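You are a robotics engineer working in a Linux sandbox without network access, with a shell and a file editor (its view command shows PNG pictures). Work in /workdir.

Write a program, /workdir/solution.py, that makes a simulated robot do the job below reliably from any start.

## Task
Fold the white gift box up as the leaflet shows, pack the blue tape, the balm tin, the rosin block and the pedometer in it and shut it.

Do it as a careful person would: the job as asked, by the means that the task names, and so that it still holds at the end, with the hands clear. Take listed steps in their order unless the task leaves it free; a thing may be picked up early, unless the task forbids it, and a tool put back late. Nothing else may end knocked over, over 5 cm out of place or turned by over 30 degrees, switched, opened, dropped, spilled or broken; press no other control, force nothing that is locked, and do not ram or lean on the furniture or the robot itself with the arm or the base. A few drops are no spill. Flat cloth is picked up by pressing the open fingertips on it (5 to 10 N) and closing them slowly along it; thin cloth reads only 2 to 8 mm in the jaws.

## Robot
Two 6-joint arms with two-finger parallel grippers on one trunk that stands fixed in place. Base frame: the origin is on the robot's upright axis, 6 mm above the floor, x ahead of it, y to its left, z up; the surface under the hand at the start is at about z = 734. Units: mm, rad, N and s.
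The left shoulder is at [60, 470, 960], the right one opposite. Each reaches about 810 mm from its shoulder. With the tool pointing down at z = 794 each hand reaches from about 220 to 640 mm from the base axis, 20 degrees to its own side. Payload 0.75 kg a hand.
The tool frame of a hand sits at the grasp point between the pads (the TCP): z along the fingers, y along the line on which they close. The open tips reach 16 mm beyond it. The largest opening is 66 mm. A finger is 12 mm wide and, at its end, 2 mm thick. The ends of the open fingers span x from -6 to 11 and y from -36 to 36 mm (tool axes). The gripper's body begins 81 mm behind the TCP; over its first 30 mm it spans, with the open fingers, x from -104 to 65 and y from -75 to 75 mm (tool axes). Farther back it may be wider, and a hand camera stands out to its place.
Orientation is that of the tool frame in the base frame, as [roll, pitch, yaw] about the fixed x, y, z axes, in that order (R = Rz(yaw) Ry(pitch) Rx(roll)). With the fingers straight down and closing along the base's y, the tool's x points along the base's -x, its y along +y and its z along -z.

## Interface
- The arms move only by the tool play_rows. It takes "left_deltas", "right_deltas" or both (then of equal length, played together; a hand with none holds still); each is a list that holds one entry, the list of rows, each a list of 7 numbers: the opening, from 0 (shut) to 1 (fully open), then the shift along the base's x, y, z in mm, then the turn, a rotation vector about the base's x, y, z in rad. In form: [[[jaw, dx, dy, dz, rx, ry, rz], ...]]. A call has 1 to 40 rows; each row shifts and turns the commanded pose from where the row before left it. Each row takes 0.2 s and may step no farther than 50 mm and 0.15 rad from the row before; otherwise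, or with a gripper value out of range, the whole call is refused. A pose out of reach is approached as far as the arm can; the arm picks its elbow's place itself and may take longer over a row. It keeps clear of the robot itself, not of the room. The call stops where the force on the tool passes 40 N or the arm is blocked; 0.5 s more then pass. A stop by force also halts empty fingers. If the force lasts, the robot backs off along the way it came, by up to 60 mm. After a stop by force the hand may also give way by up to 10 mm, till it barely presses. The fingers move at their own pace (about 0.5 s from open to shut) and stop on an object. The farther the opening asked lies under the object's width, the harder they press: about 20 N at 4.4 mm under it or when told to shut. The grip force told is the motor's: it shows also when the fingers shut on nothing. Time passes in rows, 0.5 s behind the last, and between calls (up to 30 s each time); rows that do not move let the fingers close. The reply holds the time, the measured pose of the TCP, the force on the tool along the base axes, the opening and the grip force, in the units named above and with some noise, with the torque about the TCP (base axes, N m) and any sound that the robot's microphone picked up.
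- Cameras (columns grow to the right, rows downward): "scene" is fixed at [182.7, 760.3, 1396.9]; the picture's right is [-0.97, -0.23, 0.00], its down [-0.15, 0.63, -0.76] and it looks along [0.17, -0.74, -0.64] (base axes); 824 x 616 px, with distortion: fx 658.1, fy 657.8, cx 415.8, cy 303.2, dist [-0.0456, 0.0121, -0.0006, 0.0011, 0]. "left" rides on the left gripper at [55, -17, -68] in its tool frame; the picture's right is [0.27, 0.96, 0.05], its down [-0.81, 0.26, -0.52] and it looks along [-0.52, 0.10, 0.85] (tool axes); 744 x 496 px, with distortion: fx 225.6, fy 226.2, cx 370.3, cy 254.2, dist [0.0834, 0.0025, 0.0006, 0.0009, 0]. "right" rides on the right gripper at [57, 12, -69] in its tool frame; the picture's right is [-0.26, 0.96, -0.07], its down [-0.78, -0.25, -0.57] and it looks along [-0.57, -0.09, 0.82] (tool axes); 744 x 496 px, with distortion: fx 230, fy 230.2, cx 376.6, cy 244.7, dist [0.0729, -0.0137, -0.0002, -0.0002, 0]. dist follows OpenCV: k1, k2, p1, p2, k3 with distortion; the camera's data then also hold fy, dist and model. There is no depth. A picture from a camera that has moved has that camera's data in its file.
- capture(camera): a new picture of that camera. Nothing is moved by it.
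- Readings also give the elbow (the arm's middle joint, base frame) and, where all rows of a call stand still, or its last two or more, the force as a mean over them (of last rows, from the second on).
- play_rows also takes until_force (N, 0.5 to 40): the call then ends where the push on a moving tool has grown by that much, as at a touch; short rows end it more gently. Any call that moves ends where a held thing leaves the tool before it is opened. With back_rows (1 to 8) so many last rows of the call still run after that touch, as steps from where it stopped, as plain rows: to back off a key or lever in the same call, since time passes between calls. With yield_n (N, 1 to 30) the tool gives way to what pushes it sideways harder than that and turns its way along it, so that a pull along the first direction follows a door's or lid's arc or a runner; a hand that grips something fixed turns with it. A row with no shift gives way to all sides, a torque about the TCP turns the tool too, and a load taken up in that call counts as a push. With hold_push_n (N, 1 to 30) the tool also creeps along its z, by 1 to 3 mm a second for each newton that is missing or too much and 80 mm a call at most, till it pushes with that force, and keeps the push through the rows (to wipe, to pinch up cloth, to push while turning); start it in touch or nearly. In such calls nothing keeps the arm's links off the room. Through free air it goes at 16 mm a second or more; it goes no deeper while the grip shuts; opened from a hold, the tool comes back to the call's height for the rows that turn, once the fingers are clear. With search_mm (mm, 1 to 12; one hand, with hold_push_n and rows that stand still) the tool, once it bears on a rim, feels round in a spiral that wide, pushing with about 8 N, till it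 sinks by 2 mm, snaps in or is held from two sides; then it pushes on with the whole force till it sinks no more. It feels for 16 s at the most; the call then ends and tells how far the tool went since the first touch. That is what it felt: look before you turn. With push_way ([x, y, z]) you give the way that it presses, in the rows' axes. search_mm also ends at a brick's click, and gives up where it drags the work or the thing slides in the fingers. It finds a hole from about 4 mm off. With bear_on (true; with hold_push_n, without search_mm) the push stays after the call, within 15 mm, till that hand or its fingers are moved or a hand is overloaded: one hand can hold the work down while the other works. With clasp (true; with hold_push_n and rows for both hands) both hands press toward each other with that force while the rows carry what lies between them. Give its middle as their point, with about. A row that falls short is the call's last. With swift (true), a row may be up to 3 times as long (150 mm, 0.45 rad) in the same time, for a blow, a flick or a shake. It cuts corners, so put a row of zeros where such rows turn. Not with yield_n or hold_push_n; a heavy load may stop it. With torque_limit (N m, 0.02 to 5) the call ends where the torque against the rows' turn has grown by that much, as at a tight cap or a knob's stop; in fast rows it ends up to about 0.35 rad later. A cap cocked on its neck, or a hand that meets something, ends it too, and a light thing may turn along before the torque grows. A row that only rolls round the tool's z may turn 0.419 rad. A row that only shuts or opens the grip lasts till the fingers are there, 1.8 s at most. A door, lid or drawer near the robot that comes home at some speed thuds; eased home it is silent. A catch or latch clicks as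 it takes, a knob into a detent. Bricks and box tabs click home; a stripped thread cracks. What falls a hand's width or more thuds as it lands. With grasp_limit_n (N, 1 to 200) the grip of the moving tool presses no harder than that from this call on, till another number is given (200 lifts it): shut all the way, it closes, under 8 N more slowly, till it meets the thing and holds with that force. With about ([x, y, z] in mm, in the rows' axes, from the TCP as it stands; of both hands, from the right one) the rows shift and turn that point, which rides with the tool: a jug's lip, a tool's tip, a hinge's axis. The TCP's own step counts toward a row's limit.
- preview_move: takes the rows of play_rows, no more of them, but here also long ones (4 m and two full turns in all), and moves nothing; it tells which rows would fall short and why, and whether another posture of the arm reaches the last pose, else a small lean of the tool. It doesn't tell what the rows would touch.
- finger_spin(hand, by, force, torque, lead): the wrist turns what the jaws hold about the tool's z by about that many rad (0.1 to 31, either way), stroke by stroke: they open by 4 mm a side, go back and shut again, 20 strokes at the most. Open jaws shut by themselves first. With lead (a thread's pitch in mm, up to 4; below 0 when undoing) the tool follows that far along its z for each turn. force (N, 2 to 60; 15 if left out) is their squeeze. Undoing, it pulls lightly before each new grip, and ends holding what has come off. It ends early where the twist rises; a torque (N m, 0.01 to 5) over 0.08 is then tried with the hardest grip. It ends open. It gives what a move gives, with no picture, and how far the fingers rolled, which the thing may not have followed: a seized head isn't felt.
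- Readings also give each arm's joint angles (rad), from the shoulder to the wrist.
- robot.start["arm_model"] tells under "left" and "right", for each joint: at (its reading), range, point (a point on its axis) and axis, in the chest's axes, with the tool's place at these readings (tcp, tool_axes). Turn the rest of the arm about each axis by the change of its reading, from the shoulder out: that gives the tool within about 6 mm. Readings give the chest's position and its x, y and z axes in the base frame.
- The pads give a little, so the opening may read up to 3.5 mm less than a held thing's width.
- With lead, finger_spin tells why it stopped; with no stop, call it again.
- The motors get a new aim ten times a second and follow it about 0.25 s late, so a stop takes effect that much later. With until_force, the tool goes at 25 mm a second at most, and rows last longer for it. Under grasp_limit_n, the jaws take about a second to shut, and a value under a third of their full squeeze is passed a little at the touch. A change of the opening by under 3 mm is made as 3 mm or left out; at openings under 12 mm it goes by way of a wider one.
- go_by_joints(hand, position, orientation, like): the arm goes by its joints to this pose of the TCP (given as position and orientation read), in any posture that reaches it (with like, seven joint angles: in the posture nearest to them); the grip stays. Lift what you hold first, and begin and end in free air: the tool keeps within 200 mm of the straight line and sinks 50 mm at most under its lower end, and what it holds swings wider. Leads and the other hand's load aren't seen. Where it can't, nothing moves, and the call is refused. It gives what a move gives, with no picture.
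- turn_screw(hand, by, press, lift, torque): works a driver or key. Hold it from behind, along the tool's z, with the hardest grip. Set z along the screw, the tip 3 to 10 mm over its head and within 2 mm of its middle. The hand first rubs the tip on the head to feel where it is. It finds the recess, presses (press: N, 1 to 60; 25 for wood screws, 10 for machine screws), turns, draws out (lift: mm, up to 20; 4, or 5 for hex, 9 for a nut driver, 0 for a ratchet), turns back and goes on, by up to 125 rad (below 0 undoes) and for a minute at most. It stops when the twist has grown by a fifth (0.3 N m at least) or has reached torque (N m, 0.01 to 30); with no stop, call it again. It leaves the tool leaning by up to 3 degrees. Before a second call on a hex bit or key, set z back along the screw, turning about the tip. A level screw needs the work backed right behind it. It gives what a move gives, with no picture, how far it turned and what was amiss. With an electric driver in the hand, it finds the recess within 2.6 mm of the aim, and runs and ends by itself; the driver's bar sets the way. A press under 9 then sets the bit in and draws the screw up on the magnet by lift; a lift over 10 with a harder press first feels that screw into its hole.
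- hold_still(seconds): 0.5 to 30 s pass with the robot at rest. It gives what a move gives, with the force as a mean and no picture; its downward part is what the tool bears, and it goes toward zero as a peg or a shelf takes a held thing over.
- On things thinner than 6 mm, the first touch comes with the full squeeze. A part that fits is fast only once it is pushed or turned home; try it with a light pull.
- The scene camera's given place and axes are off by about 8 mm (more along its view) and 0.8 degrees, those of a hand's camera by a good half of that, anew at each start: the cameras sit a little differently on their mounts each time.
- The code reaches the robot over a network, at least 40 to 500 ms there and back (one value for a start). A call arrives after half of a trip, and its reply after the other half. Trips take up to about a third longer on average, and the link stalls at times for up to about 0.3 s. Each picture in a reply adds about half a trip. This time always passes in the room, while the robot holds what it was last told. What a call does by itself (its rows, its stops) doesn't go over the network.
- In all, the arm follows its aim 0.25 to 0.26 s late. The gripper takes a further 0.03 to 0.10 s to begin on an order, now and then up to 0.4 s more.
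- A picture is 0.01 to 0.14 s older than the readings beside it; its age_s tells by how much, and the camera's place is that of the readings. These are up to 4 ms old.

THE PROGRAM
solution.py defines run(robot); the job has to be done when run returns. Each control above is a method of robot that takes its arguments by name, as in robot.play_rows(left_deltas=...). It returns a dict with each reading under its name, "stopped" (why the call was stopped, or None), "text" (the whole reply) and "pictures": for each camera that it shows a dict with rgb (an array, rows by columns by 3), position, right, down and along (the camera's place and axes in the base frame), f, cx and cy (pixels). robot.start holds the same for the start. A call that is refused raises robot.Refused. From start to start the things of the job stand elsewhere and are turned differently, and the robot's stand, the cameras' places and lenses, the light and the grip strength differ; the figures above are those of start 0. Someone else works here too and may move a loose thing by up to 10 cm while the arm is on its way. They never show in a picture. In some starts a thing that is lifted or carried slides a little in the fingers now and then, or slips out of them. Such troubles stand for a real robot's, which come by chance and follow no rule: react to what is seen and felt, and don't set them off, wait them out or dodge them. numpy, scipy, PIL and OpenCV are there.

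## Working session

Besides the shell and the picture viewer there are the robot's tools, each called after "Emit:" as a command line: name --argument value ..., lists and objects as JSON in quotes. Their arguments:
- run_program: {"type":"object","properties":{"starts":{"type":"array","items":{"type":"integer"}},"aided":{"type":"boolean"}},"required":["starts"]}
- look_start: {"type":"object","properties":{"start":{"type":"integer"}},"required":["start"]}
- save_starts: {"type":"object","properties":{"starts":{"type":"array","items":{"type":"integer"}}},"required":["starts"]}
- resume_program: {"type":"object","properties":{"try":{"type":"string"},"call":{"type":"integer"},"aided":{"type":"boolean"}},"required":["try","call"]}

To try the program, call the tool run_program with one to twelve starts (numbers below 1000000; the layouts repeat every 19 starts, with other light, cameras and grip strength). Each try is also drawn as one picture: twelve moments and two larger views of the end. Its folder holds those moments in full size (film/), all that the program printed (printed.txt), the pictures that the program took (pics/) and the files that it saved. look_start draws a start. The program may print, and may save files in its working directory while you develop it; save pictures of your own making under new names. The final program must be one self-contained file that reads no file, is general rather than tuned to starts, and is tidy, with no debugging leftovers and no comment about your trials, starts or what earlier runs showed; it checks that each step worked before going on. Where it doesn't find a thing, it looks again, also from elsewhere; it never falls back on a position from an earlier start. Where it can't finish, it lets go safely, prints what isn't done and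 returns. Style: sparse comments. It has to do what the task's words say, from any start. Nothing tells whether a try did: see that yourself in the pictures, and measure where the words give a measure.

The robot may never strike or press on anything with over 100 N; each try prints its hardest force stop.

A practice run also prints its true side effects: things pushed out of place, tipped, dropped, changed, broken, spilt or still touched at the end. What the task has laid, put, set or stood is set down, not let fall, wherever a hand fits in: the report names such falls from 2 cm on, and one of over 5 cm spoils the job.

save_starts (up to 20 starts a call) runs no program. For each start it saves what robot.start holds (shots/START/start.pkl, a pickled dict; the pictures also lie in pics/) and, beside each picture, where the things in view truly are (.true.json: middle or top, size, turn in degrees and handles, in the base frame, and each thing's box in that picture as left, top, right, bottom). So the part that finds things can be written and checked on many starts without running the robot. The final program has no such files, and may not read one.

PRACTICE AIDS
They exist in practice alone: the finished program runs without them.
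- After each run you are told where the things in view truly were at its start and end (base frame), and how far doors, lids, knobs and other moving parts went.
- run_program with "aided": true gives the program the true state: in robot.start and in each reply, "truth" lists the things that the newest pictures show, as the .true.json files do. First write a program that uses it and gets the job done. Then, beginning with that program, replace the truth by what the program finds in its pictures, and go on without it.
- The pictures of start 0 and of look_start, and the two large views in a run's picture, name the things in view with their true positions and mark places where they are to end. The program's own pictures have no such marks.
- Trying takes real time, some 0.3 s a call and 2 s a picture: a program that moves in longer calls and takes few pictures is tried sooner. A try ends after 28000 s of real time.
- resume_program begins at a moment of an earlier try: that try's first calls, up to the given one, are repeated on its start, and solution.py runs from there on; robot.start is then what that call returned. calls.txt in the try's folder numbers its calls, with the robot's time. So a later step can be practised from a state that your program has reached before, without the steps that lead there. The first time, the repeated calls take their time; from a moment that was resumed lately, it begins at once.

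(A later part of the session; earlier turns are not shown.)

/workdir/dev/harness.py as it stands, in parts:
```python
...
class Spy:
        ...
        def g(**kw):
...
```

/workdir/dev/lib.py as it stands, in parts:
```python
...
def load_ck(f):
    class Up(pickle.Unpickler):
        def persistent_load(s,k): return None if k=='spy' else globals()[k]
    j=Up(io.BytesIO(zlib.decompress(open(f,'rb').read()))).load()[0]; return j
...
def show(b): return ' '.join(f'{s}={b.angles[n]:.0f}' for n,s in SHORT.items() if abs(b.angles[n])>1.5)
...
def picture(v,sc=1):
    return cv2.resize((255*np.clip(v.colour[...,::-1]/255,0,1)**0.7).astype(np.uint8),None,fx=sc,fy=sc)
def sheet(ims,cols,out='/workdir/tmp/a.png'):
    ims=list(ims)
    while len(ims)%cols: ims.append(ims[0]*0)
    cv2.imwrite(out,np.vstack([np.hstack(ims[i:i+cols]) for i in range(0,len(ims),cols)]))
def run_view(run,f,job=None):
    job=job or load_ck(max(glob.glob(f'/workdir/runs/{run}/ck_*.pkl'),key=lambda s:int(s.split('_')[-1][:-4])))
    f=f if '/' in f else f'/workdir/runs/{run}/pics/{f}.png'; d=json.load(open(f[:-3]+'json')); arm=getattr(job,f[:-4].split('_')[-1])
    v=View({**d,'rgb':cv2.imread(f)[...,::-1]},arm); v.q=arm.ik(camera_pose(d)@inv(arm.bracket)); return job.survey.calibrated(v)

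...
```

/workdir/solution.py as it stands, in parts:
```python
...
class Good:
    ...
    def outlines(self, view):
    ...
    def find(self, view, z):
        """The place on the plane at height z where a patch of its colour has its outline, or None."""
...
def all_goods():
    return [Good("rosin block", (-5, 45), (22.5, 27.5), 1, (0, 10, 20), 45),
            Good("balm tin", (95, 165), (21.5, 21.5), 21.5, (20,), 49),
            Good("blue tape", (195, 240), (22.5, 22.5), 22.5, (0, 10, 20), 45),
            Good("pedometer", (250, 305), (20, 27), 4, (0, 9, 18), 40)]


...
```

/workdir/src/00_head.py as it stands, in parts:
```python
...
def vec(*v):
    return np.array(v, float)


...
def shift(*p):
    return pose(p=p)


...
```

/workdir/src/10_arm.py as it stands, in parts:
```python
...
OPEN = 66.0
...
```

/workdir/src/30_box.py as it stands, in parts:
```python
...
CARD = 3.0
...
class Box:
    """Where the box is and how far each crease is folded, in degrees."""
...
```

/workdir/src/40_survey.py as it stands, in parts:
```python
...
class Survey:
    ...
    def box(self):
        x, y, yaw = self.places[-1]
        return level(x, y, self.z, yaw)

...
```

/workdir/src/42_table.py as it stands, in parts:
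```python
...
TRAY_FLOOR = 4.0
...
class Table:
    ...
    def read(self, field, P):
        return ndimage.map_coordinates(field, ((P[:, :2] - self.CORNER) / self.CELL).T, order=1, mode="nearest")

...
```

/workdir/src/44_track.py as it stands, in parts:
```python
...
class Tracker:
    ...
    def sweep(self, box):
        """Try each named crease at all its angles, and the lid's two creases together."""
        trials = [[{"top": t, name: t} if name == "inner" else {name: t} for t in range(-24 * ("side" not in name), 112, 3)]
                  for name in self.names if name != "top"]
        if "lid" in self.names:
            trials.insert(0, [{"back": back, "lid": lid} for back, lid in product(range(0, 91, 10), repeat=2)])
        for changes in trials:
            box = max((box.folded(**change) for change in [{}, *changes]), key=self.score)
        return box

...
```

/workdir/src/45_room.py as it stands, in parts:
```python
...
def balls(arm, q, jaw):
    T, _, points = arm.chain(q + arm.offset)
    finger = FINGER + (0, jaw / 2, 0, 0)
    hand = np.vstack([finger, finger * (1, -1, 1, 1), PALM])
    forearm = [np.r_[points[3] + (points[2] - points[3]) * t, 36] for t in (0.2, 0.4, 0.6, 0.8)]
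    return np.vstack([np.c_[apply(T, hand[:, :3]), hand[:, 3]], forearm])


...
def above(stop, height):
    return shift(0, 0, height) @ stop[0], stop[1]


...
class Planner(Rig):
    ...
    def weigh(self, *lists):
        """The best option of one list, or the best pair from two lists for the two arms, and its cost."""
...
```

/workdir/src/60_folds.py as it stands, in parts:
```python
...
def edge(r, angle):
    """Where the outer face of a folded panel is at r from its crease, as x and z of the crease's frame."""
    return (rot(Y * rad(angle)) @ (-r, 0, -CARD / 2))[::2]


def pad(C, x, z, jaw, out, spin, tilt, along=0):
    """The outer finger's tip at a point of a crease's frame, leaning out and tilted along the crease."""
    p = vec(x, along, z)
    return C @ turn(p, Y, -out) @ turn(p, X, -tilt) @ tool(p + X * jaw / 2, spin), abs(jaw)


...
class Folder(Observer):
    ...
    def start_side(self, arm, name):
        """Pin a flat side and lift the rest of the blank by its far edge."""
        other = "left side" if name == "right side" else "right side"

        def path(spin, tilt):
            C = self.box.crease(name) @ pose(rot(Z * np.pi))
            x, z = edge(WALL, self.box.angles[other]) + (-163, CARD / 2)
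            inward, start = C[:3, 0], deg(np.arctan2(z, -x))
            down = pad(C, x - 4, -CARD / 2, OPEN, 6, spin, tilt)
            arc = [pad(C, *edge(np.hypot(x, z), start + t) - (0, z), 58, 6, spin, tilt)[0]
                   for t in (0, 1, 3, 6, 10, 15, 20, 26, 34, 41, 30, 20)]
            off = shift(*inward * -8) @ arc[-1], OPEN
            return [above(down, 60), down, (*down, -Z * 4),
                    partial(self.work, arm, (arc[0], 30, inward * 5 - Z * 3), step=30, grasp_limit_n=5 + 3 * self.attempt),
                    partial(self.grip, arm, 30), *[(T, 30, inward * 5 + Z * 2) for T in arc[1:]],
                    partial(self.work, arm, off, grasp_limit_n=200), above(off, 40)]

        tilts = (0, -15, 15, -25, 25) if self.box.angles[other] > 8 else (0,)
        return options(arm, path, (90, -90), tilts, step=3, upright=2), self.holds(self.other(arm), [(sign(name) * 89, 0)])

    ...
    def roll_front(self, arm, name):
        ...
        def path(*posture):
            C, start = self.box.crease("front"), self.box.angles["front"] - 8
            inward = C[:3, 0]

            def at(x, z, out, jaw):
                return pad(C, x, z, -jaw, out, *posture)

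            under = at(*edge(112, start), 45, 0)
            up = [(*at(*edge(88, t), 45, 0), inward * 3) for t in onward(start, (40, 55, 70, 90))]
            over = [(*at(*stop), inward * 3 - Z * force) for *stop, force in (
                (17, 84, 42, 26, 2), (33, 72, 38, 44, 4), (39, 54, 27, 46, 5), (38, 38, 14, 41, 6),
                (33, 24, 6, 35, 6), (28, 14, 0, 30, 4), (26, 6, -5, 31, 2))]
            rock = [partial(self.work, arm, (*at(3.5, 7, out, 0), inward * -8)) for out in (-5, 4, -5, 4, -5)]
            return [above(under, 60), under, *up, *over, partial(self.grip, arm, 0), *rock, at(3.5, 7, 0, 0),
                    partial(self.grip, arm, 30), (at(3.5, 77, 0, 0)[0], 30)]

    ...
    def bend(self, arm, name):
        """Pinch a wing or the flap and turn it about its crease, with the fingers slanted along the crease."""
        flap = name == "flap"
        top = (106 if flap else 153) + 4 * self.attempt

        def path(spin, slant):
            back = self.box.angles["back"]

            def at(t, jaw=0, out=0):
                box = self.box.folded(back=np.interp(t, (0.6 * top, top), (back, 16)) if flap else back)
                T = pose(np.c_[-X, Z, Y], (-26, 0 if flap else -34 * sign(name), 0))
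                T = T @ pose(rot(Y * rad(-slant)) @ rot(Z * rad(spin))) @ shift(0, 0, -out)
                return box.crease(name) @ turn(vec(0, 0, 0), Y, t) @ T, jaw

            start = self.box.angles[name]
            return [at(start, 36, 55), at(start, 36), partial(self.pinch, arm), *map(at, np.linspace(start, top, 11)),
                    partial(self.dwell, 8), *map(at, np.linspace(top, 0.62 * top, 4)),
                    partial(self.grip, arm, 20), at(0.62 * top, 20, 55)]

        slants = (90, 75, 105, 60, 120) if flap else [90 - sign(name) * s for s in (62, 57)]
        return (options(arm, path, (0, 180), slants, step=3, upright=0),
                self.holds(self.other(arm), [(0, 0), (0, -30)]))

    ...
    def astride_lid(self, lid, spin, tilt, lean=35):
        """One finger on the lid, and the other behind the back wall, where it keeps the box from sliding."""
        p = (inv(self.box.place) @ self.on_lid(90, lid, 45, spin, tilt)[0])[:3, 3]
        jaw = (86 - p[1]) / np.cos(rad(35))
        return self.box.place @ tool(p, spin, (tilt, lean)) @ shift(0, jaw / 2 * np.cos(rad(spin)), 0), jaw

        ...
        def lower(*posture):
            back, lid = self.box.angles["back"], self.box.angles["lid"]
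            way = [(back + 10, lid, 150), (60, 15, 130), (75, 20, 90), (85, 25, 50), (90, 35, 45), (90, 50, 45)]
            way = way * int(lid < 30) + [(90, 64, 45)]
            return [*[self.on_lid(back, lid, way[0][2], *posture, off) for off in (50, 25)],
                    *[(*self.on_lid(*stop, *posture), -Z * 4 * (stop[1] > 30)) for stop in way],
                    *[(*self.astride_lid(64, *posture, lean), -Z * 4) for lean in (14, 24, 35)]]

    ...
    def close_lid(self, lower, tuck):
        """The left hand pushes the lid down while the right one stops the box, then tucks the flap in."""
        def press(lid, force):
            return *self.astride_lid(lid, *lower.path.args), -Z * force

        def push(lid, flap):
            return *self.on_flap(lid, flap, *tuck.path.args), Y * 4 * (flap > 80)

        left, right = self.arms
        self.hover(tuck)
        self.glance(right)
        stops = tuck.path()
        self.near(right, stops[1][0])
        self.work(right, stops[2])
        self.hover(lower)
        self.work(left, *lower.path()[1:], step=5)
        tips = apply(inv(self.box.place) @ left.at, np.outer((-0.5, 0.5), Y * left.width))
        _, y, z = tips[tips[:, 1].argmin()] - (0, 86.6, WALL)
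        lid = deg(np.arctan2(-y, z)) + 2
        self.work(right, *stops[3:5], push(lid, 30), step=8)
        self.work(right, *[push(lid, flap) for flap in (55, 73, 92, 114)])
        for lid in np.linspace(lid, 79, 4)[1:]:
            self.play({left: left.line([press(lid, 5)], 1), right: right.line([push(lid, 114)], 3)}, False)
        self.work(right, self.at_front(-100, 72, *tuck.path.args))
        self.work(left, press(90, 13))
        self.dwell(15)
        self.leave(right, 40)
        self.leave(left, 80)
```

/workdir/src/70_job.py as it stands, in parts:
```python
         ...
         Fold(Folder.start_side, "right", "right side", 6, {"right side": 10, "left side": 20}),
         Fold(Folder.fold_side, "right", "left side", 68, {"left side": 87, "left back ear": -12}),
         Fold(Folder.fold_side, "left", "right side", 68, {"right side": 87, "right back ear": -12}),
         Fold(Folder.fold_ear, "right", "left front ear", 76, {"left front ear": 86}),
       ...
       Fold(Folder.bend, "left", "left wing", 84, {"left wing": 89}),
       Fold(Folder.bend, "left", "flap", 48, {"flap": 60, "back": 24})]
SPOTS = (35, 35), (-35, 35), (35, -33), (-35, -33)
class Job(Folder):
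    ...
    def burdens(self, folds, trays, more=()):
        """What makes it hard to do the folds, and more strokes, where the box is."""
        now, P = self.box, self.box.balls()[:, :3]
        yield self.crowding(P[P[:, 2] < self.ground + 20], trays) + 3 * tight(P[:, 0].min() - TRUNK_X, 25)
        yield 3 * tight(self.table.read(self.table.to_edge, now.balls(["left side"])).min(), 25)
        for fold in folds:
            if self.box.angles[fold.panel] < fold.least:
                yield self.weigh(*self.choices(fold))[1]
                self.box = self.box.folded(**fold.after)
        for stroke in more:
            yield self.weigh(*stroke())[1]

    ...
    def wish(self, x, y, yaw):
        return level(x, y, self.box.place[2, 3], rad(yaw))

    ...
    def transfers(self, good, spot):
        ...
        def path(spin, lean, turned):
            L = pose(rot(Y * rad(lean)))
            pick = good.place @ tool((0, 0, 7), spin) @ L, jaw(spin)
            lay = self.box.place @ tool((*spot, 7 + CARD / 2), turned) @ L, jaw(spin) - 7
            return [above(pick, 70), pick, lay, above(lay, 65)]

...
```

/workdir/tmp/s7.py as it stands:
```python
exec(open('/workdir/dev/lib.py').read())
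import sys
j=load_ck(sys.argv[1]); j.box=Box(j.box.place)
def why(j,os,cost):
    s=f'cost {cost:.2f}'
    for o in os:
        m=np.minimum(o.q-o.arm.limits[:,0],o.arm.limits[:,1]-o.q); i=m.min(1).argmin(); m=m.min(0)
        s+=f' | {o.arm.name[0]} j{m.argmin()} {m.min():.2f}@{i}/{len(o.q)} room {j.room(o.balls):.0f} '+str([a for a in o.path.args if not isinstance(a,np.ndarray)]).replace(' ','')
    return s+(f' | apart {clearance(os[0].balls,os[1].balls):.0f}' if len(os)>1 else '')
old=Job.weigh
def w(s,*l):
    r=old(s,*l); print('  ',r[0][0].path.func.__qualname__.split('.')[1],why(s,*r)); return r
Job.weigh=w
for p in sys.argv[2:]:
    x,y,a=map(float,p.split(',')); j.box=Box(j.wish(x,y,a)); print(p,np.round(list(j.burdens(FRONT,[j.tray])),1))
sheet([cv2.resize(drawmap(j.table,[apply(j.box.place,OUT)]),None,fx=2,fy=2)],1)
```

```bash
cd /workdir && sed -n '/## pack/,$p' runs/068_start33/log.txt | cut -c1-170 | head -16; ls runs/068_start33/pics | tail -16 | tr '\n' ' '; echo; sed -n '/## shut/,$p' runs/068_start24/log.txt | cut -c1-180 | sed 's/Ls=.*I=[0-9]* //' | head -64
```

```text
#609 ######## pack
#611     rosin block False 359,-170,758,177,0
#611     balm tin 430,-278,0 431,-277,758,97,0
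#611     blue tape 364,-247,-0 366,-247,758,-18,0
#611     pedometer 446,-180,74 447,-179,757,75,0
#613     rosin block 357,-172,-3 359,-170,758,177,0
#618 see (385,7,19) Ls=91 Rs=88 Lf=90 Rf=90 Lb=86 Rb=88 F=90 T=80 I=99 B=25 lid=11 Lw=89 Rw=88 flap=61 | err [0.5 1.5] 0.2 F-3 q 364 370 420
#620     rosin block 357,-170,-3 359,-170,758,177,0
#620     balm tin 430,-278,0 431,-277,758,97,0
#620     blue tape 364,-247,0 366,-247,758,-18,0
#620     pedometer 446,-180,74 447,-179,757,75,0
#620 ===== transfers cost 0.10 | r j1 0.15 room 63 [90,-25,0]
#622     rosin block False 359,-170,758,177,0
#622 >> !#622 the rosin block has moved!
#622 trial > pack > transfer
#623         r(-87,-158,76.7)e(-0,0,-1)w66F(-2,-3,3)7
736_scene.json 736_scene.png 738_right.json 738_right.png 740_right.json 740_right.png 742_right.json 742_right.png 747_right.json 747_right.png 749_right.json 749_right.png 751_right.json 751_right.png 753_right.json 753_right.png 
#725 ######## shut
#730 see (389,210,19) B=25 lid=11 Lw=89 Rw=88 flap=61 | err [ 2.  -2.3] 0.2  q 518 315 559
#730 ===== closings cost 0.38 | l j2 0.25 room 30 [0,15] | r j1 0.08 room 52 [0,-15,48] | apart 113
#733    TRUE ('388,210,19', 'F=90 B=25? lid=11? Lw=89? Rw=88 flap=61')
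#734   glance (388,210,19) B=26 lid=12 Lw=90 Rw=88 flap=61 | err [ 1.2 -1.3] -0.1  q 86 59 91
#735         r(0,-99,40.8)e(0,0,-1)w0F(1,1,0)20
#737    TRUE ('388,210,19', 'F=90 B=25? lid=11? Lw=89? Rw=88? flap=61')
#738         r(-0,-90,41.4)e(-0,-0,-1)w0F(1,1,-0)22
#740    TRUE ('388,210,19', 'F=90 B=25? lid=11? Lw=89? Rw=88? flap=61')
#741         r(-0,-90,41.6)e(-0,-0,-0)w0F(1,1,-0)21
#742         r(-0,-90,41.6)e(-0,-0,-0)w0F(1,1,-0)21
#744    TRUE ('389,210,19', 'F=90 B=25? lid=11 Lw=89 Rw=88 flap=61')
#745         l(0,147,162.2)e(2,80,107)w0F(1,-336,-245)10 r(-0,-90,41.6)e(-0,-0,-0)w0F(1,1,-0)21
#746         l(-2,70,57.3)e(-0,3,2)w48F(-21,-110,-40)13 r(-0,-90,41.3)e(-0,-1,-1)w0F(1,1,-0)21
#747         l(-2,68,51.1)e(-1,2,-5)w48F(0,3,3)7 r(-0,-90,41.3)e(-0,-1,-1)w0F(1,1,-0)19
#749    TRUE ('389,210,19', 'F=90 B=90 lid=70 Lw=89? Rw=88 flap=61')
#750         l(-2,68,50.9)e(-1,2,-5)w48F(-0,4,4)7 r(-1,-90,106.7)e(-1,0,0)w0F(0,-0,-1)21
#752    TRUE ('388,210,19', 'F=90 B=90 lid=70 Lw=89 Rw=88 flap=61')
#753         l(-2,71,49.8)e(-0,4,-6)w48F(-0,1,2)7 r(8,-72,87.2)e(8,-5,5)w0F(1,9,-3)27
#755    TRUE ('389,210,19', 'F=90 B=86 lid=80 Lw=89? Rw=88 flap=68')
#756         l(-3,70,43.1)e(-1,5,-6)w51F(0,-5,-2)15 r(5,-73,76.0)e(5,-4,3)w0F(1,7,-2)6
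#758    TRUE ('386,211,18', 'F=90 B=87 lid=84 Lw=89? Rw=88 flap=62')
#759         l(-2,70,40.7)e(-0,6,-5)w51F(0,-6,-3)13 r(5,-74,66.4)e(5,-4,3)w0F(2,8,-2)15
#761    TRUE ('386,211,18', 'F=90 B=87 lid=87 Lw=89? Rw=88 flap=48')
#762         l(-2,70,38.8)e(-0,5,-5)w51F(0,-8,-5)18 r(5,-74,61.4)e(5,-3,8)w0F(3,9,-4)19
#764    TRUE ('387,211,18', 'F=90 B=87 lid=89 Lw=89? Rw=88 flap=32')
#765         l(-2,68,38.8)e(-0,4,-5)w52F(0,-2,-1)13 r(-2,-101,68.8)e(-2,-1,-3)w0F(-0,-0,1)25
#767    TRUE ('387,210,18', 'F=90 B=90 lid=86 Lw=89? Rw=88 flap=40')
#768         l(-1,68,35.7)e(1,4,1)w56F(-2,-11,-20)30 r(-2,-101,68.8)e(-2,-1,-3)w0F(-0,-0,1)25
#770    TRUE ('388,209,18', 'F=90 B=91 lid=87 Lw=89? Rw=88 flap=24')
#772         l(-0,67,34.9)e(2,3,-0)w56F(-2,-6,-15)27 r(-0,-100,107.9)e(-0,0,-4)w0F(-1,-3,2)8
#774    TRUE ('388,209,18', 'F=90 B=91 lid=88 Lw=88 Rw=88 flap=13')
#776         l(-3,65,114.6)e(-1,1,-0)w55F(-0,-5,-0)10
#778    TRUE ('388,207,18', 'F=90 B=85 lid=72 Lw=88? Rw=88? flap=34')
#782    TRUE ('388,207,18', 'F=90 B=85 lid=72 Lw=88? Rw=88? flap=34')
#785    TRUE ('388,207,18', 'F=90 B=85 lid=72 Lw=88? Rw=88? flap=34')
#789 see (388,207,17) B=53 lid=54 Lw=88 Rw=88 flap=37 | err [ 2.4 -2. ] 0.1  q 482 200 512
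#793 see (388,206,17) B=52 lid=54 Lw=88 Rw=88 flap=37 | err [ 2.5 -2.1] 0.1  q 471 198 504
#793 ===== closings cost 0.21 | l j2 0.30 room 91 [0,15] | r j1 0.11 room 52 [0,-15,48] | apart 113
#796    TRUE ('388,207,17', 'F=90 B=53? lid=54? Lw=88? Rw=88 flap=37')
#797   glance (388,207,17) B=52 lid=55 Lw=90 Rw=88 flap=37 | err [ 1.2 -1.4] -0.1  q 87 63 92
#798         r(-0,-97,44.4)e(-0,2,2)w0F(0,-2,-1)16
#800    TRUE ('388,206,18', 'F=90 B=53? lid=54 Lw=88? Rw=88 flap=37')
#801         r(0,-98,42.9)e(0,1,1)w0F(0,0,-0)4
#803    TRUE ('388,206,18', 'F=90 B=53? lid=54 Lw=88? Rw=88 flap=37')
#804         r(1,-90,42.3)e(1,-1,0)w0F(0,1,-1)19
#806    TRUE ('388,206,18', 'F=90 B=53? lid=54 Lw=88? Rw=88 flap=37')
#807         r(1,-90,42.3)e(1,-1,0)w0F(0,1,-1)18
#809    TRUE ('388,207,17', 'F=90 B=53 lid=54 Lw=88? Rw=88 flap=37?')
#810         l(5,59,70.2)e(7,-7,15)w10F(-22,-112,-51)14 r(11,-102,40.2)e(11,-13,-2)w0F(3,12,-3)2
#810    [ stopped in row 26 (left hand): the force on the tool passed its limit at 40 N (the readings are from after the stop); the commanded pose is now the me ]
#810 >> !#810 a move was cut short (stopped in row 26 (left hand): the force on the tool !
#810 trial > shut > <lambda> > _ > close_lid > work > move > p > play > send
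#811         l(5,61,70.5)e(-0,2,0)w22F(-1,-2,-1)10 r(11,-102,40.1)e(0,-0,-0)w0F(0,0,-0)2
#812         l(5,62,80.2)e(0,1,5)w22F(-2,-4,-6)12 r(11,-102,40.1)e(0,-0,-0)w0F(0,0,-0)2
#814         r(11,-104,35.9)e(-0,-2,-4)w0F(-0,-0,1)21
#815         r(10,-106,65.5)e(-1,-2,-8)w0F(-2,-3,4)20
#820 see (395,184,15) B=53 lid=54 Lw=88 Rw=87 flap=29 | err [ 2.3 -1.7] -0.1 Rw+3 q 457 205 498
#824 see (395,184,15) B=52 lid=54 Lw=88 Rw=87 flap=29 | err [ 2.2 -2. ] -0.1  q 450 201 486
#824 >> [398,212,15 c0.5]
#824 0s
#824 ===== pinches cost 0.00 | l j1 0.37 room 107 [0,0]
#828   glance (395,184,15) B=52 lid=54 Lw=88 Rw=87 flap=29 | err [ 1.2 -0.9] -0.1  q 69 33 80
#829         l(1,-85,35.2)e(1,-1,-1)w36F(-1,1,1)7
```

```bash
cd /workdir && for s in 20 25 27 29 30 31 35 37; do echo "== $s $(sed -n '/## shut/,$p' runs/068_start$s/log.txt | grep closings | sed 's/.*cost//; s/room [0-9]* //g' | head -1)"; sed -n '/closings/,$p' runs/068_start$s/log.txt | grep -v "glance" | awk '/l\(.*r\(/{last=$0} /TRUE/&&last{print last, $0; last=""}' | sed "s/#[0-9]* *//g; s/TRUE ('[^']*', '//; s/F=[0-9?]* //; s/[LR]w=[0-9?]* //g; s/')//; s/w0F/F/" | sed -n '3,7p'; done
```

```text
== 20  1.10 | l j2 0.04 [0,15] | r j1 0.37 [0,0,48] | apart 109
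l(-2,69,51.0)e(-0,3,-5)w48F(-0,-3,-2)11 r(4,-70,83.3)e(4,-3,2)F(0,5,-3)16 B=86 lid=74 flap=100
l(-2,66,47.7)e(0,1,-1)w51F(-1,-3,-5)19 r(3,-71,72.2)e(3,-2,-0)F(0,3,-1)5 B=89 lid=75 flap=112
l(-1,66,45.1)e(1,1,-1)w51F(-1,-5,-6)17 r(2,-72,63.3)e(2,-2,0)F(0,3,-1)6 B=88 lid=79 flap=110
l(-1,66,42.5)e(1,1,-1)w52F(-1,-5,-6)16 r(3,-73,54.7)e(3,-2,1)F(0,5,-1)11 B=88 lid=82 flap=110
l(-2,65,41.2)e(1,1,-2)w52F(-1,-3,-4)15 r(-1,-99,71.3)e(-1,1,-1)F(-1,-3,1)16 B=88 lid=85 flap=92
== 25  1.33 | l j2 0.01 [0,15] | r j1 0.35 [0,0,48] | apart 109
l(-2,69,53.1)e(-0,3,-3)w47F(-0,-0,-3)9 r(3,-68,91.4)e(3,-3,2)F(0,5,-2)15 B=89 lid=68 flap=103
l(-1,67,49.1)e(1,2,-1)w51F(-1,-2,-5)15 r(2,-69,77.1)e(2,-1,-1)F(1,6,0)4 B=90 lid=70 flap=111
l(-2,66,46.0)e(0,2,-1)w51F(-1,-2,-5)18 r(2,-71,66.1)e(2,-1,0)F(1,6,-0)6 B=90 lid=75 flap=112
l(-1,66,43.1)e(1,1,-0)w52F(-1,-5,-7)18 r(3,-72,54.4)e(3,-1,1)F(1,4,-1)14 B=90 lid=79 flap=113
l(-1,66,42.1)e(1,1,-1)w52F(-1,-4,-5)16 r(0,-98,70.1)e(0,2,-2)F(-1,-5,2)17 B=90 lid=81 flap=96
== 27  0.80 | l j2 0.07 [0,15] | r j1 0.39 [0,0,48] | apart 109
l(-2,69,52.4)e(-1,3,-3)w48F(-1,-2,-3)8 r(4,-69,89.5)e(4,-4,1)F(0,6,-2)17 B=88 lid=70 flap=100
l(-2,68,47.9)e(-0,2,-2)w51F(0,-2,-5)20 r(3,-71,77.2)e(3,-3,0)F(1,8,-1)5 B=88 lid=76 flap=102
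l(-2,68,44.7)e(-0,3,-2)w52F(-0,-3,-6)19 r(3,-73,65.5)e(3,-3,0)F(1,7,-1)7 B=87 lid=81 flap=102
l(-2,68,41.7)e(-0,3,-2)w52F(-0,-4,-6)19 r(3,-74,54.1)e(3,-3,0)F(1,7,-1)7 B=87 lid=85 flap=100
l(-2,66,40.4)e(-0,2,-3)w51F(-0,1,-3)16 r(-0,-99,70.8)e(-0,1,-1)F(-1,-3,1)18 B=87 lid=87 flap=91
== 29  0.12 | l j2 0.31 [0,15] | r j1 0.22 [0,-15,48] | apart 113
l(-1,70,51.6)e(1,4,-4)w48F(-1,-3,-2)7 r(8,-70,95.5)e(8,-5,6)F(2,7,-4)22 B=87 lid=72 flap=92
l(-1,70,46.4)e(1,4,-4)w51F(-1,-4,-3)14 r(7,-72,82.4)e(7,-4,4)F(0,6,-2)6 B=86 lid=80 flap=90
l(-0,69,43.5)e(2,4,-3)w52F(-2,-4,-3)15 r(6,-74,71.3)e(6,-4,5)F(1,7,-3)8 B=86 lid=83 flap=91
l(-0,68,39.9)e(2,4,-3)w52F(-2,-4,-3)16 r(6,-76,57.4)e(6,-5,4)F(2,9,-3)8 B=87 lid=87 flap=91
l(-1,68,39.4)e(1,3,-4)w51F(-1,-2,-2)14 r(0,-100,69.9)e(0,-0,-2)F(-1,-2,1)21 B=87 lid=87 flap=90
== 30  0.47 | l j2 0.19 [0,15] | r j1 0.27 [0,0,48] | apart 109
l(-1,68,53.3)e(0,1,-2)w48F(-0,-2,-3)10 r(2,-68,90.0)e(2,-2,1)F(1,6,-1)20 B=90 lid=66 flap=110
l(-1,66,49.7)e(1,0,-0)w51F(-1,-3,-5)12 r(2,-70,78.2)e(2,-2,1)F(0,4,-1)6 B=90 lid=69 flap=116
l(-1,65,46.1)e(1,-0,-1)w51F(-0,-0,-4)11 r(1,-71,65.1)e(1,-1,-1)F(1,4,0)11 B=90 lid=74 flap=117
l(-1,65,43.3)e(1,1,-0)w51F(-1,-3,-6)13 r(0,-71,54.3)e(0,-1,0)F(2,5,-1)20 B=89 lid=79 flap=117
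l(-1,65,42.1)e(1,1,-1)w51F(-1,-1,-4)11 r(-0,-99,69.9)e(-0,1,-2)F(0,-2,1)22 B=89 lid=81 flap=94
== 31  0.27 | l j2 0.11 [0,15] | r j1 0.31 [0,0,48] | apart 109
l(-3,69,52.2)e(-1,2,-3)w47F(-1,-3,-2)6 r(4,-69,89.6)e(4,-3,3)F(1,6,-2)17 B=87 lid=72 flap=99
l(-2,68,47.9)e(-0,2,-2)w51F(-1,-5,-5)15 r(3,-71,77.4)e(3,-3,1)F(-0,5,-1)6 B=87 lid=76 flap=103
l(-2,68,44.8)e(-0,3,-2)w51F(-2,-5,-5)16 r(3,-72,66.2)e(3,-2,1)F(-0,5,-1)5 B=86 lid=81 flap=102
l(-2,67,41.8)e(0,3,-2)w51F(-2,-3,-5)16 r(3,-73,55.7)e(3,-3,2)F(0,6,-1)6 B=87 lid=85 flap=102
l(-2,67,41.0)e(-0,3,-2)w51F(-2,-2,-4)14 r(-2,-99,70.7)e(-2,1,-1)F(-1,-2,2)18 B=87 lid=86 flap=91
== 35  0.27 | l j2 0.22 [0,15] | r j1 0.26 [0,0,48] | apart 109
l(-2,69,54.4)e(-0,3,-1)w48F(-1,-3,-5)11 r(5,-69,96.6)e(5,-5,3)F(1,7,-2)19 B=88 lid=67 flap=97
l(-2,69,50.2)e(0,3,-1)w49F(-2,-4,-6)20 r(3,-71,82.7)e(3,-4,2)F(0,6,-1)7 B=89 lid=73 flap=101
l(-2,69,44.8)e(-0,4,-2)w52F(-2,-5,-5)16 r(3,-74,69.3)e(3,-4,2)F(1,7,-2)6 B=86 lid=82 flap=91
l(-2,68,40.7)e(-0,4,-3)w52F(-2,-5,-5)17 r(2,-75,53.4)e(2,-5,-1)F(1,7,-1)7 B=87 lid=87 flap=91
l(-2,67,40.1)e(-0,3,-3)w52F(-1,-4,-4)15 r(0,-99,70.8)e(0,1,-1)F(-0,-2,0)20 B=87 lid=87 flap=90
== 37  0.65 | l j2 0.11 [0,15] | r j1 0.29 [0,0,48] | apart 109
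l(-3,70,52.5)e(-1,4,-3)w48F(-1,-4,-4)13 r(3,-69,88.8)e(3,-3,1)F(1,6,-2)17 B=87 lid=71 flap=99
l(-3,69,45.8)e(-1,4,-4)w52F(-2,-6,-4)15 r(3,-72,77.1)e(3,-4,1)F(2,7,-2)7 B=86 lid=81 flap=91
l(-3,69,43.3)e(-1,4,-3)w52F(-2,-5,-5)15 r(3,-74,66.6)e(3,-4,1)F(2,8,-2)7 B=86 lid=84 flap=91
l(-3,68,39.9)e(-1,4,-3)w52F(-2,-5,-4)15 r(4,-75,55.0)e(4,-4,1)F(1,7,-2)18 B=87 lid=87 flap=90
l(-3,68,39.7)e(-1,4,-4)w52F(-2,-4,-4)15 r(-1,-99,70.3)e(-1,1,-2)F(-1,-3,1)20 B=87 lid=87 flap=90
```

```bash
cd /workdir && cat > tmp/s8.py <<'E'
exec(open('/workdir/tmp/s7.py').read().split('for p in sys')[0].replace('; j.box=Box(j.box.place)',''))
print(show(j.box))
for p in sys.argv[2:]:
    x,y,a=map(float,p.split(',')); j.box=Box(j.wish(x,y,a),j.box.angles); print(p)
    for j.attempt in (0,2,3,4,5): print(106+4*j.attempt,end=''); j.weigh(*j.bend(j.left,'flap'))
E
ls runs/068_start27/ck_* | tr '\n' ' '; sed -n '/## fold_lid/,/## pack/p' runs/068_start27/log.txt | tail -24 | cut -c1-170| sed 's/Ls=.*I=[0-9]* //'
```

```text
runs/068_start27/ck_138.pkl runs/068_start27/ck_165.pkl runs/068_start27/ck_207.pkl runs/068_start27/ck_227.pkl runs/068_start27/ck_267.pkl runs/068_start27/ck_288.pkl runs/068_start27/ck_326.pkl runs/068_start27/ck_346.pkl runs/068_start27/ck_364.pkl runs/068_start27/ck_389.pkl runs/068_start27/ck_415.pkl runs/068_start27/ck_434.pkl runs/068_start27/ck_454.pkl runs/068_start27/ck_476.pkl runs/068_start27/ck_502.pkl runs/068_start27/ck_521.pkl runs/068_start27/ck_544.pkl runs/068_start27/ck_567.pkl runs/068_start27/ck_591.pkl runs/068_start27/ck_598.pkl runs/068_start27/ck_621.pkl runs/068_start27/ck_641.pkl runs/068_start27/ck_661.pkl runs/068_start27/ck_682.pkl runs/068_start27/ck_745.pkl #560         l(-56,197,137.2)e(-2,-0,-1)w2F(1,1,2)5 r(-4,-34,0.7)e(-1,0,-1)w0F(-1,-0,-18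)22
#562         l(-76,186,146.8)e(-1,0,-0)w2F(2,0,0)15 r(-4,-34,0.7)e(-1,0,-1)w0F(-1,-0,-18)23
#563         l(-75,186,149.7)e(0,-0,2)w20F(-0,-0,-2)8 r(-4,-34,0.7)e(-1,0,-1)w0F(-0,-0,-18)23
#564         l(-72,193,202.5)e(1,-0,1)w20F(0,0,-1)9 r(-4,-34,0.7)e(-1,0,-1)w0F(-0,-0,-18)24
#566         r(-4,-33,58.8)e(0,1,-3)w0F(1,0,1)8
#572 see (387,10,19) B=42 lid=8 Lw=90 Rw=89 flap=-19 | err [-0.1 -0.7] 0.5 flap-3 q 571 308 622
#572 ===== bend cost 0.10 | l j4 0.11 room 102 [180,120] | r j1 0.16 room 89 [(0,-30),0,(0,0)] | apart 70
#574   glance (387,10,19) B=42 lid=8 Lw=90 Rw=90 flap=-22 | err [-1.2 -1.1] 0.2  q 224 173 288
#575         r(0,-30,10.5)e(-0,-0,-1)w0F(-1,-1,2)6
#576         r(-1,-31,0.9)e(-1,-1,-1)w0F(-0,0,-18)25
#577         r(-1,-31,0.9)e(-1,-1,-1)w0F(-1,1,-18)25
#578         r(-1,-31,0.9)e(-1,-1,-1)w0F(-1,1,-18)25
#579   glance (387,10,19) B=42 lid=8 Lw=90 Rw=89 flap=-19 | err [ 2.4 -2.1] 0.1  q 248 110 282
#580         l(3,256,173.4)e(0,0,1)w36F(-0,-2,-1)6 r(-5,-29,0.9)e(-2,-1,-1)w0F(-1,1,-18)24
#581         l(-0,249,169.3)e(-0,-0,-1)w36F(1,2,1)6 r(-5,-29,0.9)e(-2,-1,-1)w0F(-1,1,-18)24
#582         l(-1,249,169.1)e(-1,-0,-1)w2F(1,3,2)5 r(-5,-29,0.9)e(-2,-1,-1)w0F(-1,1,-18)24
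#583         l(-0,241,151.2)e(-0,-24,52)w2F(-7,38,-57)8 r(-5,-29,0.9)e(-1,-1,-1)w0F(-1,1,-19)22
#584         l(1,267,100.0)e(1,2,1)w2F(-1,-1,-0)6 r(-5,-29,0.9)e(-1,-1,-1)w0F(-1,1,-19)26
#586         l(-0,220,177.0)e(-0,0,-1)w2F(0,-1,1)7 r(-5,-29,0.9)e(-1,-1,-1)w0F(-1,1,-19)25
#587         l(0,220,177.5)e(0,0,-1)w20F(-0,-1,1)6 r(-5,-29,0.9)e(-1,-1,-1)w0F(-1,1,-19)25
#588         l(28,199,222.2)e(1,-1,1)w20F(-1,1,-2)20 r(-5,-29,0.9)e(-1,-1,-1)w0F(-1,1,-19)25
#590         r(-3,-28,59.1)e(0,0,-2)w0F(0,0,1)8
#596 see (387,10,18) B=23 lid=11 Lw=90 Rw=89 flap=61 | err [-0.5 -0.9] 0.4  q 555 349 608
#596 ######## pack
```

```bash
cd /workdir && python3 tmp/s8.py runs/068_start27/ck_567.pkl 390,15,20 390,45,20 417,10,30 400,15,10 | cut -c1-120; cat > tmp/s9.py <<'E'
exec(open('/workdir/dev/lib.py').read())
import sys
run=sys.argv[1]; ims=[]; j=load_ck(max(glob.glob(f'/workdir/runs/{run}/ck_*.pkl'),key=lambda s:int(s.split('_')[-1][:-4])))
for f in sys.argv[3:]:
    v=run_view(run,f+'_right',j); g=all_goods()[int(sys.argv[2])]; im=picture(v)
    for o in g.outlines(v): cv2.polylines(im,[np.int32(o)],True,(0,0,255))
    print(f,g.find(v,j.ground+TRAY_FLOOR) is not None); ims.append(im)
sheet(ims,2)
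E
python3 tmp/s9.py 068_start33 0 740 742
```

```text
Ls=90 Rs=91 Lf=90 Rf=90 Lb=85 Rb=89 F=88 T=81 I=97 B=41 lid=9 Lw=89 Rw=90 flap=-19
390,15,20
106   bend cost 0.11 | l j4 0.12@17/18 room 101 [180,120] | r j1 0.22@1/2 room 70 [(0,0),-90,(20,-50)] | apart 60
114   bend cost 0.12 | l j2 0.12@1/18 room 79 [180,105] | r j1 0.22@1/2 room 70 [(0,0),-90,(20,-50)] | apart 36
118   bend cost 0.23 | l j4 0.10@17/18 room 79 [180,105] | r j1 0.22@1/2 room 70 [(0,0),-90,(20,-50)] | apart 23
122   bend cost 0.55 | l j4 0.05@17/18 room 79 [180,105] | r j1 0.27@1/2 room 70 [(0,-30),-90,(20,-50)] | apart 27
126   bend cost 1.07 | l j4 0.00@17/18 room 79 [180,105] | r j1 0.27@1/2 room 70 [(0,-30),-90,(20,-50)] | apart 15
390,45,20
106   bend cost 0.04 | l j4 0.15@17/18 room 100 [180,120] | r j1 0.19@1/2 room 70 [(0,-30),-90,(20,-50)] | apart 87
114   bend cost 0.12 | l j2 0.12@1/18 room 75 [180,105] | r j1 0.19@1/2 room 70 [(0,-30),-90,(20,-50)] | apart 55
118   bend cost 0.12 | l j2 0.12@1/18 room 75 [180,105] | r j1 0.19@1/2 room 70 [(0,-30),-90,(20,-50)] | apart 41
122   bend cost 0.14 | l j4 0.11@17/18 room 75 [180,105] | r j1 0.19@1/2 room 70 [(0,-30),-90,(20,-50)] | apart 27
126   bend cost 0.38 | l j4 0.07@17/18 room 75 [180,105] | r j1 0.19@1/2 room 76 [(0,-30),90,(20,-50)] | apart 16
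417,10,30
106   bend cost 0.09 | l j2 0.16@1/18 room 72 [180,120] | r j1 0.26@1/2 room 71 [(0,0),45,(20,0)] | apart 36
114   bend cost 0.27 | l j4 0.09@17/18 room 72 [180,120] | r j1 0.26@1/2 room 71 [(0,0),45,(20,0)] | apart 29
118   bend cost 0.60 | l j4 0.05@17/18 room 72 [180,120] | r j1 0.26@1/2 room 71 [(0,0),45,(20,0)] | apart 25
122   bend cost 1.31 | l j4 -0.00@17/18 room 72 [180,120] | r j1 0.26@1/2 room 71 [(0,0),45,(20,0)] | apart 22
126   bend cost 8.70 | l j2 -0.03@0/18 room 53 [180,105] | r j1 0.17@1/2 room 76 [(0,0),-90,(20,50)] | apart 16
400,15,10
106   bend cost 0.04 | l j4 0.16@17/18 room 97 [180,105] | r j1 0.27@1/2 room 76 [(0,-30),90,(20,-50)] | apart 82
114   bend cost 0.09 | l j2 0.22@0/18 room 111 [180,90] | r j1 0.27@1/2 room 76 [(0,-30),90,(20,-50)] | apart 44
118   bend cost 0.09 | l j2 0.22@0/18 room 103 [180,90] | r j1 0.27@1/2 room 76 [(0,-30),90,(20,-50)] | apart 27
122   bend cost 0.09 | l j4 0.19@17/18 room 93 [180,90] | r j1 0.19@1/2 room 76 [(0,0),-90,(20,50)] | apart 18
126   bend cost 0.26 | l j4 0.14@17/18 room 83 [180,90] | r j1 0.12@1/2 room 89 [(0,-30),-90,(0,0)] | apart 10
740 True
742 False
```

View /workdir/tmp/a.png

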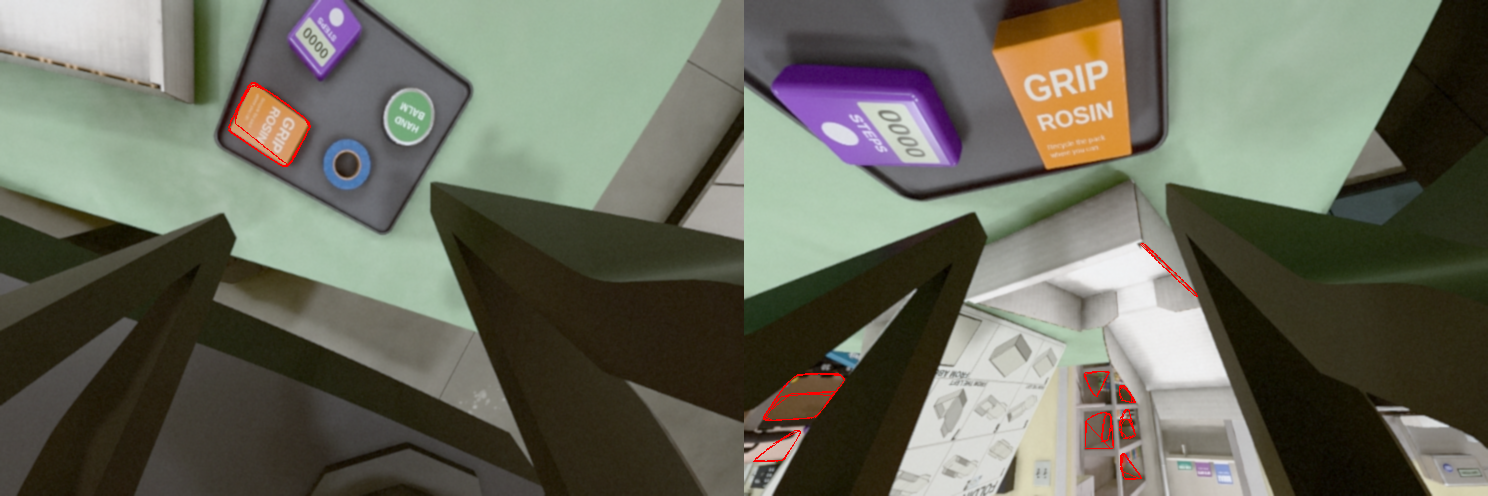

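```bash
cd /workdir && dev/p <<'E'
sub('src/60_folds.py',
'''        other = "left side" if name == "right side" else "right side"

        def path(spin, tilt):''','''        other = "left side" if name == "right side" else "right side"
        flat = other == "right side"

        def path(spin, tilt):''',
'''            down = pad(C, x - 4, -CARD / 2, OPEN, 6, spin, tilt)
            arc = [pad(C, *edge(np.hypot(x, z), start + t) - (0, z), 58, 6, spin, tilt)[0]''',
'''            below = z if flat else 0.8 * z
            down = pad(C, x - 4, z - below - CARD / 2 * flat, OPEN, 6, spin, tilt)
            arc = [pad(C, *edge(np.hypot(x, z), start + t) - (0, below), 58, 6, spin, tilt)[0]''',
'(*down, -Z * 4),','(*down, -Z * 4 * flat),',
'''partial(self.work, arm, (arc[0], 30, inward * 5 - Z * 3), step=30, grasp_limit_n=5 + 3 * self.attempt),''',
'''partial(self.work, arm, (arc[0], 30, inward * 5 - Z * 3 * flat), step=30,
                            grasp_limit_n=5 + 3 * self.attempt),''',
'''(33, 72, 38, 44, 4), (39, 54, 27, 46, 5), (38, 38, 14, 41, 6),
                (33, 24, 6, 35, 6), (28, 14, 0, 30, 4),''','''(33, 72, 38, 44, 4), (39, 54, 27, 52, 5), (38, 38, 14, 50, 6),
                (33, 24, 6, 41, 6), (28, 14, 0, 31, 4),''',
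'top = (106 if flap else 153) + 4 * self.attempt','top = 121 if flap else 153 + 4 * self.attempt',
'''        def press(lid, force):
            return *self.astride_lid(lid, *lower.path.args), -Z * force''','''        def press(lid, *force):
            return *self.astride_lid(lid, *lower.path.args), -vec(0, *force)''',
'Y * 4 * (flap > 80)','vec(0, 6, -1) * (flap > 80)',
'press(lid, 5)','press(lid, 3, 4)','press(90, 13)','press(90, 0, 13)')
sub('src/70_job.py',
'''{"left side": 87, "left back ear": -12}''','''{"left side": 87, "left front ear": -18, "left back ear": -18}''',
'''{"right side": 87, "right back ear": -12}''','''{"right side": 87, "right front ear": -12, "right back ear": -12}''',
'"flap", 48, {"flap": 60, "back": 24}','"flap", 62, {"flap": 70, "back": 24}',
'''now.balls(["left side"])).min(), 25)''','''now.place[None, :3, 3])[0] - 94, 25)''',
'''return [above(pick, 70), pick,''','''return [(pick[0] @ shift(0, 0, -70), pick[1]), pick,''')
sub('src/44_track.py',
'''        trials = [[{"top": t, name: t} if name == "inner" else {name: t} for t in range(-24 * ("side" not in name), 112, 3)]
                  for name in self.names if name != "top"]''',
'''        trials = [[{"top": t, name: t} if name == "inner" else {name: t}
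                   for t in range(-60 * name.endswith(("ear", "flap")), 112, 3)] for name in self.names if name != "top"]''')
E
cat dev/trk.py; cat dev/mock.py | cut -c1-200
```

```text
exec(open('/workdir/dev/lib.py').read())
import sys,time
kind=sys.argv[1]; tol=float(sys.argv[2]); E=[]
for run in sys.argv[3:]:
    run,*only=run.split(':'); tab=load_ck(glob.glob(f'/workdir/runs/{run}/ck_*')[0]).table
    for r in records(run):
        if r['kind']!=kind or (only and str(r['n']) not in only): continue
        vs=rviews(r); t0=time.process_time(); T=Tracker(vs,tab,r['prior'],r['names']); e=T.search() if kind=='see' else T.follow(); t0=time.process_time()-t0; tb=r['true'] or r['est']
        if not e or not tb: print(run,r['n'],'LOST',getattr(T,'q','')); continue
        d=np.r_[apply(inv(tb.place),e.place[:3,3])[:2],deg(heading(e.place)-heading(tb.place))]; E.append(np.r_[d,t0])
        a=' '.join(f'{s}{tb.angles[n]:.0f}{e.angles[n]-tb.angles[n]:+.0f}' for n,s in SHORT.items() if abs(e.angles[n]-tb.angles[n])>tol*2 and s not in 'TI' and kind=='see')
        if a or abs(d*(1,1,3)).max()>tol or only: print(run[9:],r['n'],d,a,*getattr(T,'q',''))
        if only:
            for v in vs:
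                im=picture(v,1.5); wire(im,v,tb,(0,0,255),1.5); wire(im,v,e,(255,0,0),1.5); globals().setdefault('ims',[]).append(im[:500,150:966])
print(len(E),'mean',np.mean(E,0),'sd',np.std(E,0))
if 'ims' in globals(): sheet(ims,2)
"""dry run of the planning on a kinematic robot: mock.py START... (layouts from truth; table maps from tmp/tables/S.pkl if there)"""
import os; os.environ['OMP_NUM_THREADS']=os.environ['OPENBLAS_NUM_THREADS']='1'
import pickle, numpy as np, sys, io, contextlib, glob, multiprocessing as mp, zlib
def one(s):
    os.makedirs(f'/workdir/tmp/mock/{s}',exist_ok=True); os.chdir(f'/workdir/tmp/mock/{s}')
    G={'__name__':'sol','MOCK':1,'STATE':None,'OPT':{},'S':s}
    exec(open('/workdir/dev/lib.py').read(),G); exec(open('/workdir/dev/harness.py').read(),G)
    o=io.StringIO()
    with contextlib.redirect_stdout(o): exec('''
tr=truth(S%19); at=lambda n,z:level(*tr[n]['centre'][:2],z,rad(tr[n]['yaw'])); z=tr['white gift box']['centre'][2]
class Robot:
    Refused=RuntimeError; start=start(S%19)
    def rep(s,**k):
        r=dict(s.start)
        for a in JOB[0].arms:
            T=a.fk(a.goal)@shift(0,0,-16); r[a.name+'_position']=T[:3,3].tolist(); r[a.name+'_orientation']=Rotation.from_matrix(T[:3,:3]).as_euler('xyz').tolist(); r[a.name+'_width']=max(a.jaw,2,HELD
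        return r
    play_rows=go_by_joints=capture=hold_still=rep
HELD=[0]; Survey.sound=True
def find_blank(j): j.survey.new_place(at('white gift box',z)); j.survey.z=z; j.survey.misses=np.zeros(1); j.adopt_survey()
def map_table(j):
    j.calibrate_arms()
    for a in j.arms: list(j.overviews(a))
    j.table=table_of(S); j.things,j.tray=j.table.leaflet,j.table.tray
    for g in j.goods: g.on=inv(j.tray)@at(g.name,z+2.5)
def find_goods(j,goods,*places):
    next(j.views_of(places[0]))
    for g in goods:
        if g.on is not None: g.place=j.tray@g.on
@wrap(Job,'transfer')
def _(old,j,g,o):
    HELD[0]=g.width; old(j,g,o); HELD[0]=0; g.on=None; g.place=shift(*o.stops[2][0][:2,3],z)
Observer.find_blank,Observer.map_table,Observer.find_goods=find_blank,map_table,find_goods
Observer.look=Observer.picture=Observer.touch=lambda *a:1; Observer.sight_blank=lambda *a:1; Observer.find_tray=lambda j:next(j.views_of(j.tray)); Good.find=lambda g,*a:g.place
run(Robot())''',G)
    return f'{s}: {o.getvalue().strip()} calls {G["JOB"][0].robot.n}'
with mp.Pool(2,maxtasksperchild=1) as p:
    for r in p.imap(one,map(int,sys.argv[1:])): print(r,flush=True)
```

```bash
cd /workdir && sed -i 's/truth(S%19)/truth(S)/; s/start(S%19)/start(S)/' dev/mock.py && export OMP_NUM_THREADS=1 OPENBLAS_NUM_THREADS=1 && (python3 dev/trk.py see 6 068_start25 068_start20 068_start31 068_start30 > tmp/o1.txt 2>&1 &) ; python3 dev/mock.py 3 105 ; sleep 100; cat tmp/o1.txt
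```

```text
3: [392,90,5 c4.0] [392,80,8 c3.3] holds start start fold fold fold fold start roll [430,35,9 c3.0] pinch fold fold [440,35,12 c2.0] raise(2.1) [390,15,20 c0.4] pinch bend bend bend trans trans trans trans closi DONE calls 410
105: [382,110,8 c21.6] [382,90,8 c2.3] pinch holds(17.8) holds start start fold fold fold fold start roll [420,35,6 c3.0] pinch fold fold [430,35,9 c2.1] raise(2.2) [390,45,20 c0.8] pinch bend bend bend trans trans trans trans [390,85,20 c0.7] pinch pinch closi DONE calls 441
```

```bash
cd /workdir && sleep 120; cat tmp/o1.txt; pgrep -f trk.py
```

```text
25 320 [ 3.2 -0.8  0.7] Lf-31+142 529 101 597
25 369 [ 3.5 -0.1  0.7] Lf-31+142 630 190 666
25 473 [3.4 0.1 0.7] Lf-62+152 580 176 631
25 478 [3.6 0.2 0.8] Lf-62+152 579 183 627
25 502 [3.8 0.4 0.6] Lf-62+152 576 199 645
25 524 [3.8 0.2 0.7] Lf-62+152 570 201 633
25 553 [4.  0.5 0.8] Lf-68+157 528 220 576
25 567 [ 3.3 -0.9  0.8] Lf-68+158 526 232 595
25 572 [ 3.3 -0.8  0.9] Lf-68+158 530 234 586
25 598 [ 3.9 -0.7  0.8] Lf-68+158 568 255 626
25 626 [ 3.6 -0.4  0.9] Lf-68+158 623 306 682
25 652 [ 3.4 -1.   0.9] Lf-68+158 656 330 735
25 659 [ 3.3 -0.9  0.9] Lf-68+158 633 320 732
25 682 [ 3.5 -1.   0.9] Lf-68+158 642 308 724
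25 705 [ 3.7 -0.8  0.8] Lf-68+158 644 317 720
25 729 [ 3.6 -0.8  0.9] Lf-68+158 642 315 732
25 752 [ 3.4 -0.7  0.9] Lf-68+158 638 314 723
25 810 [ 3.8 -0.8  0.6] Lf-68+158 634 171 704
31 757 [2.9 1.4 0.1] flap85-147 586 201 723
30 548 [ 1.  -0.7  0.1] Lw1-17 589 209 635
127 mean [ 2.7 -0.2  0.3  1.1] sd [1.  1.3 0.3 0.4]
```

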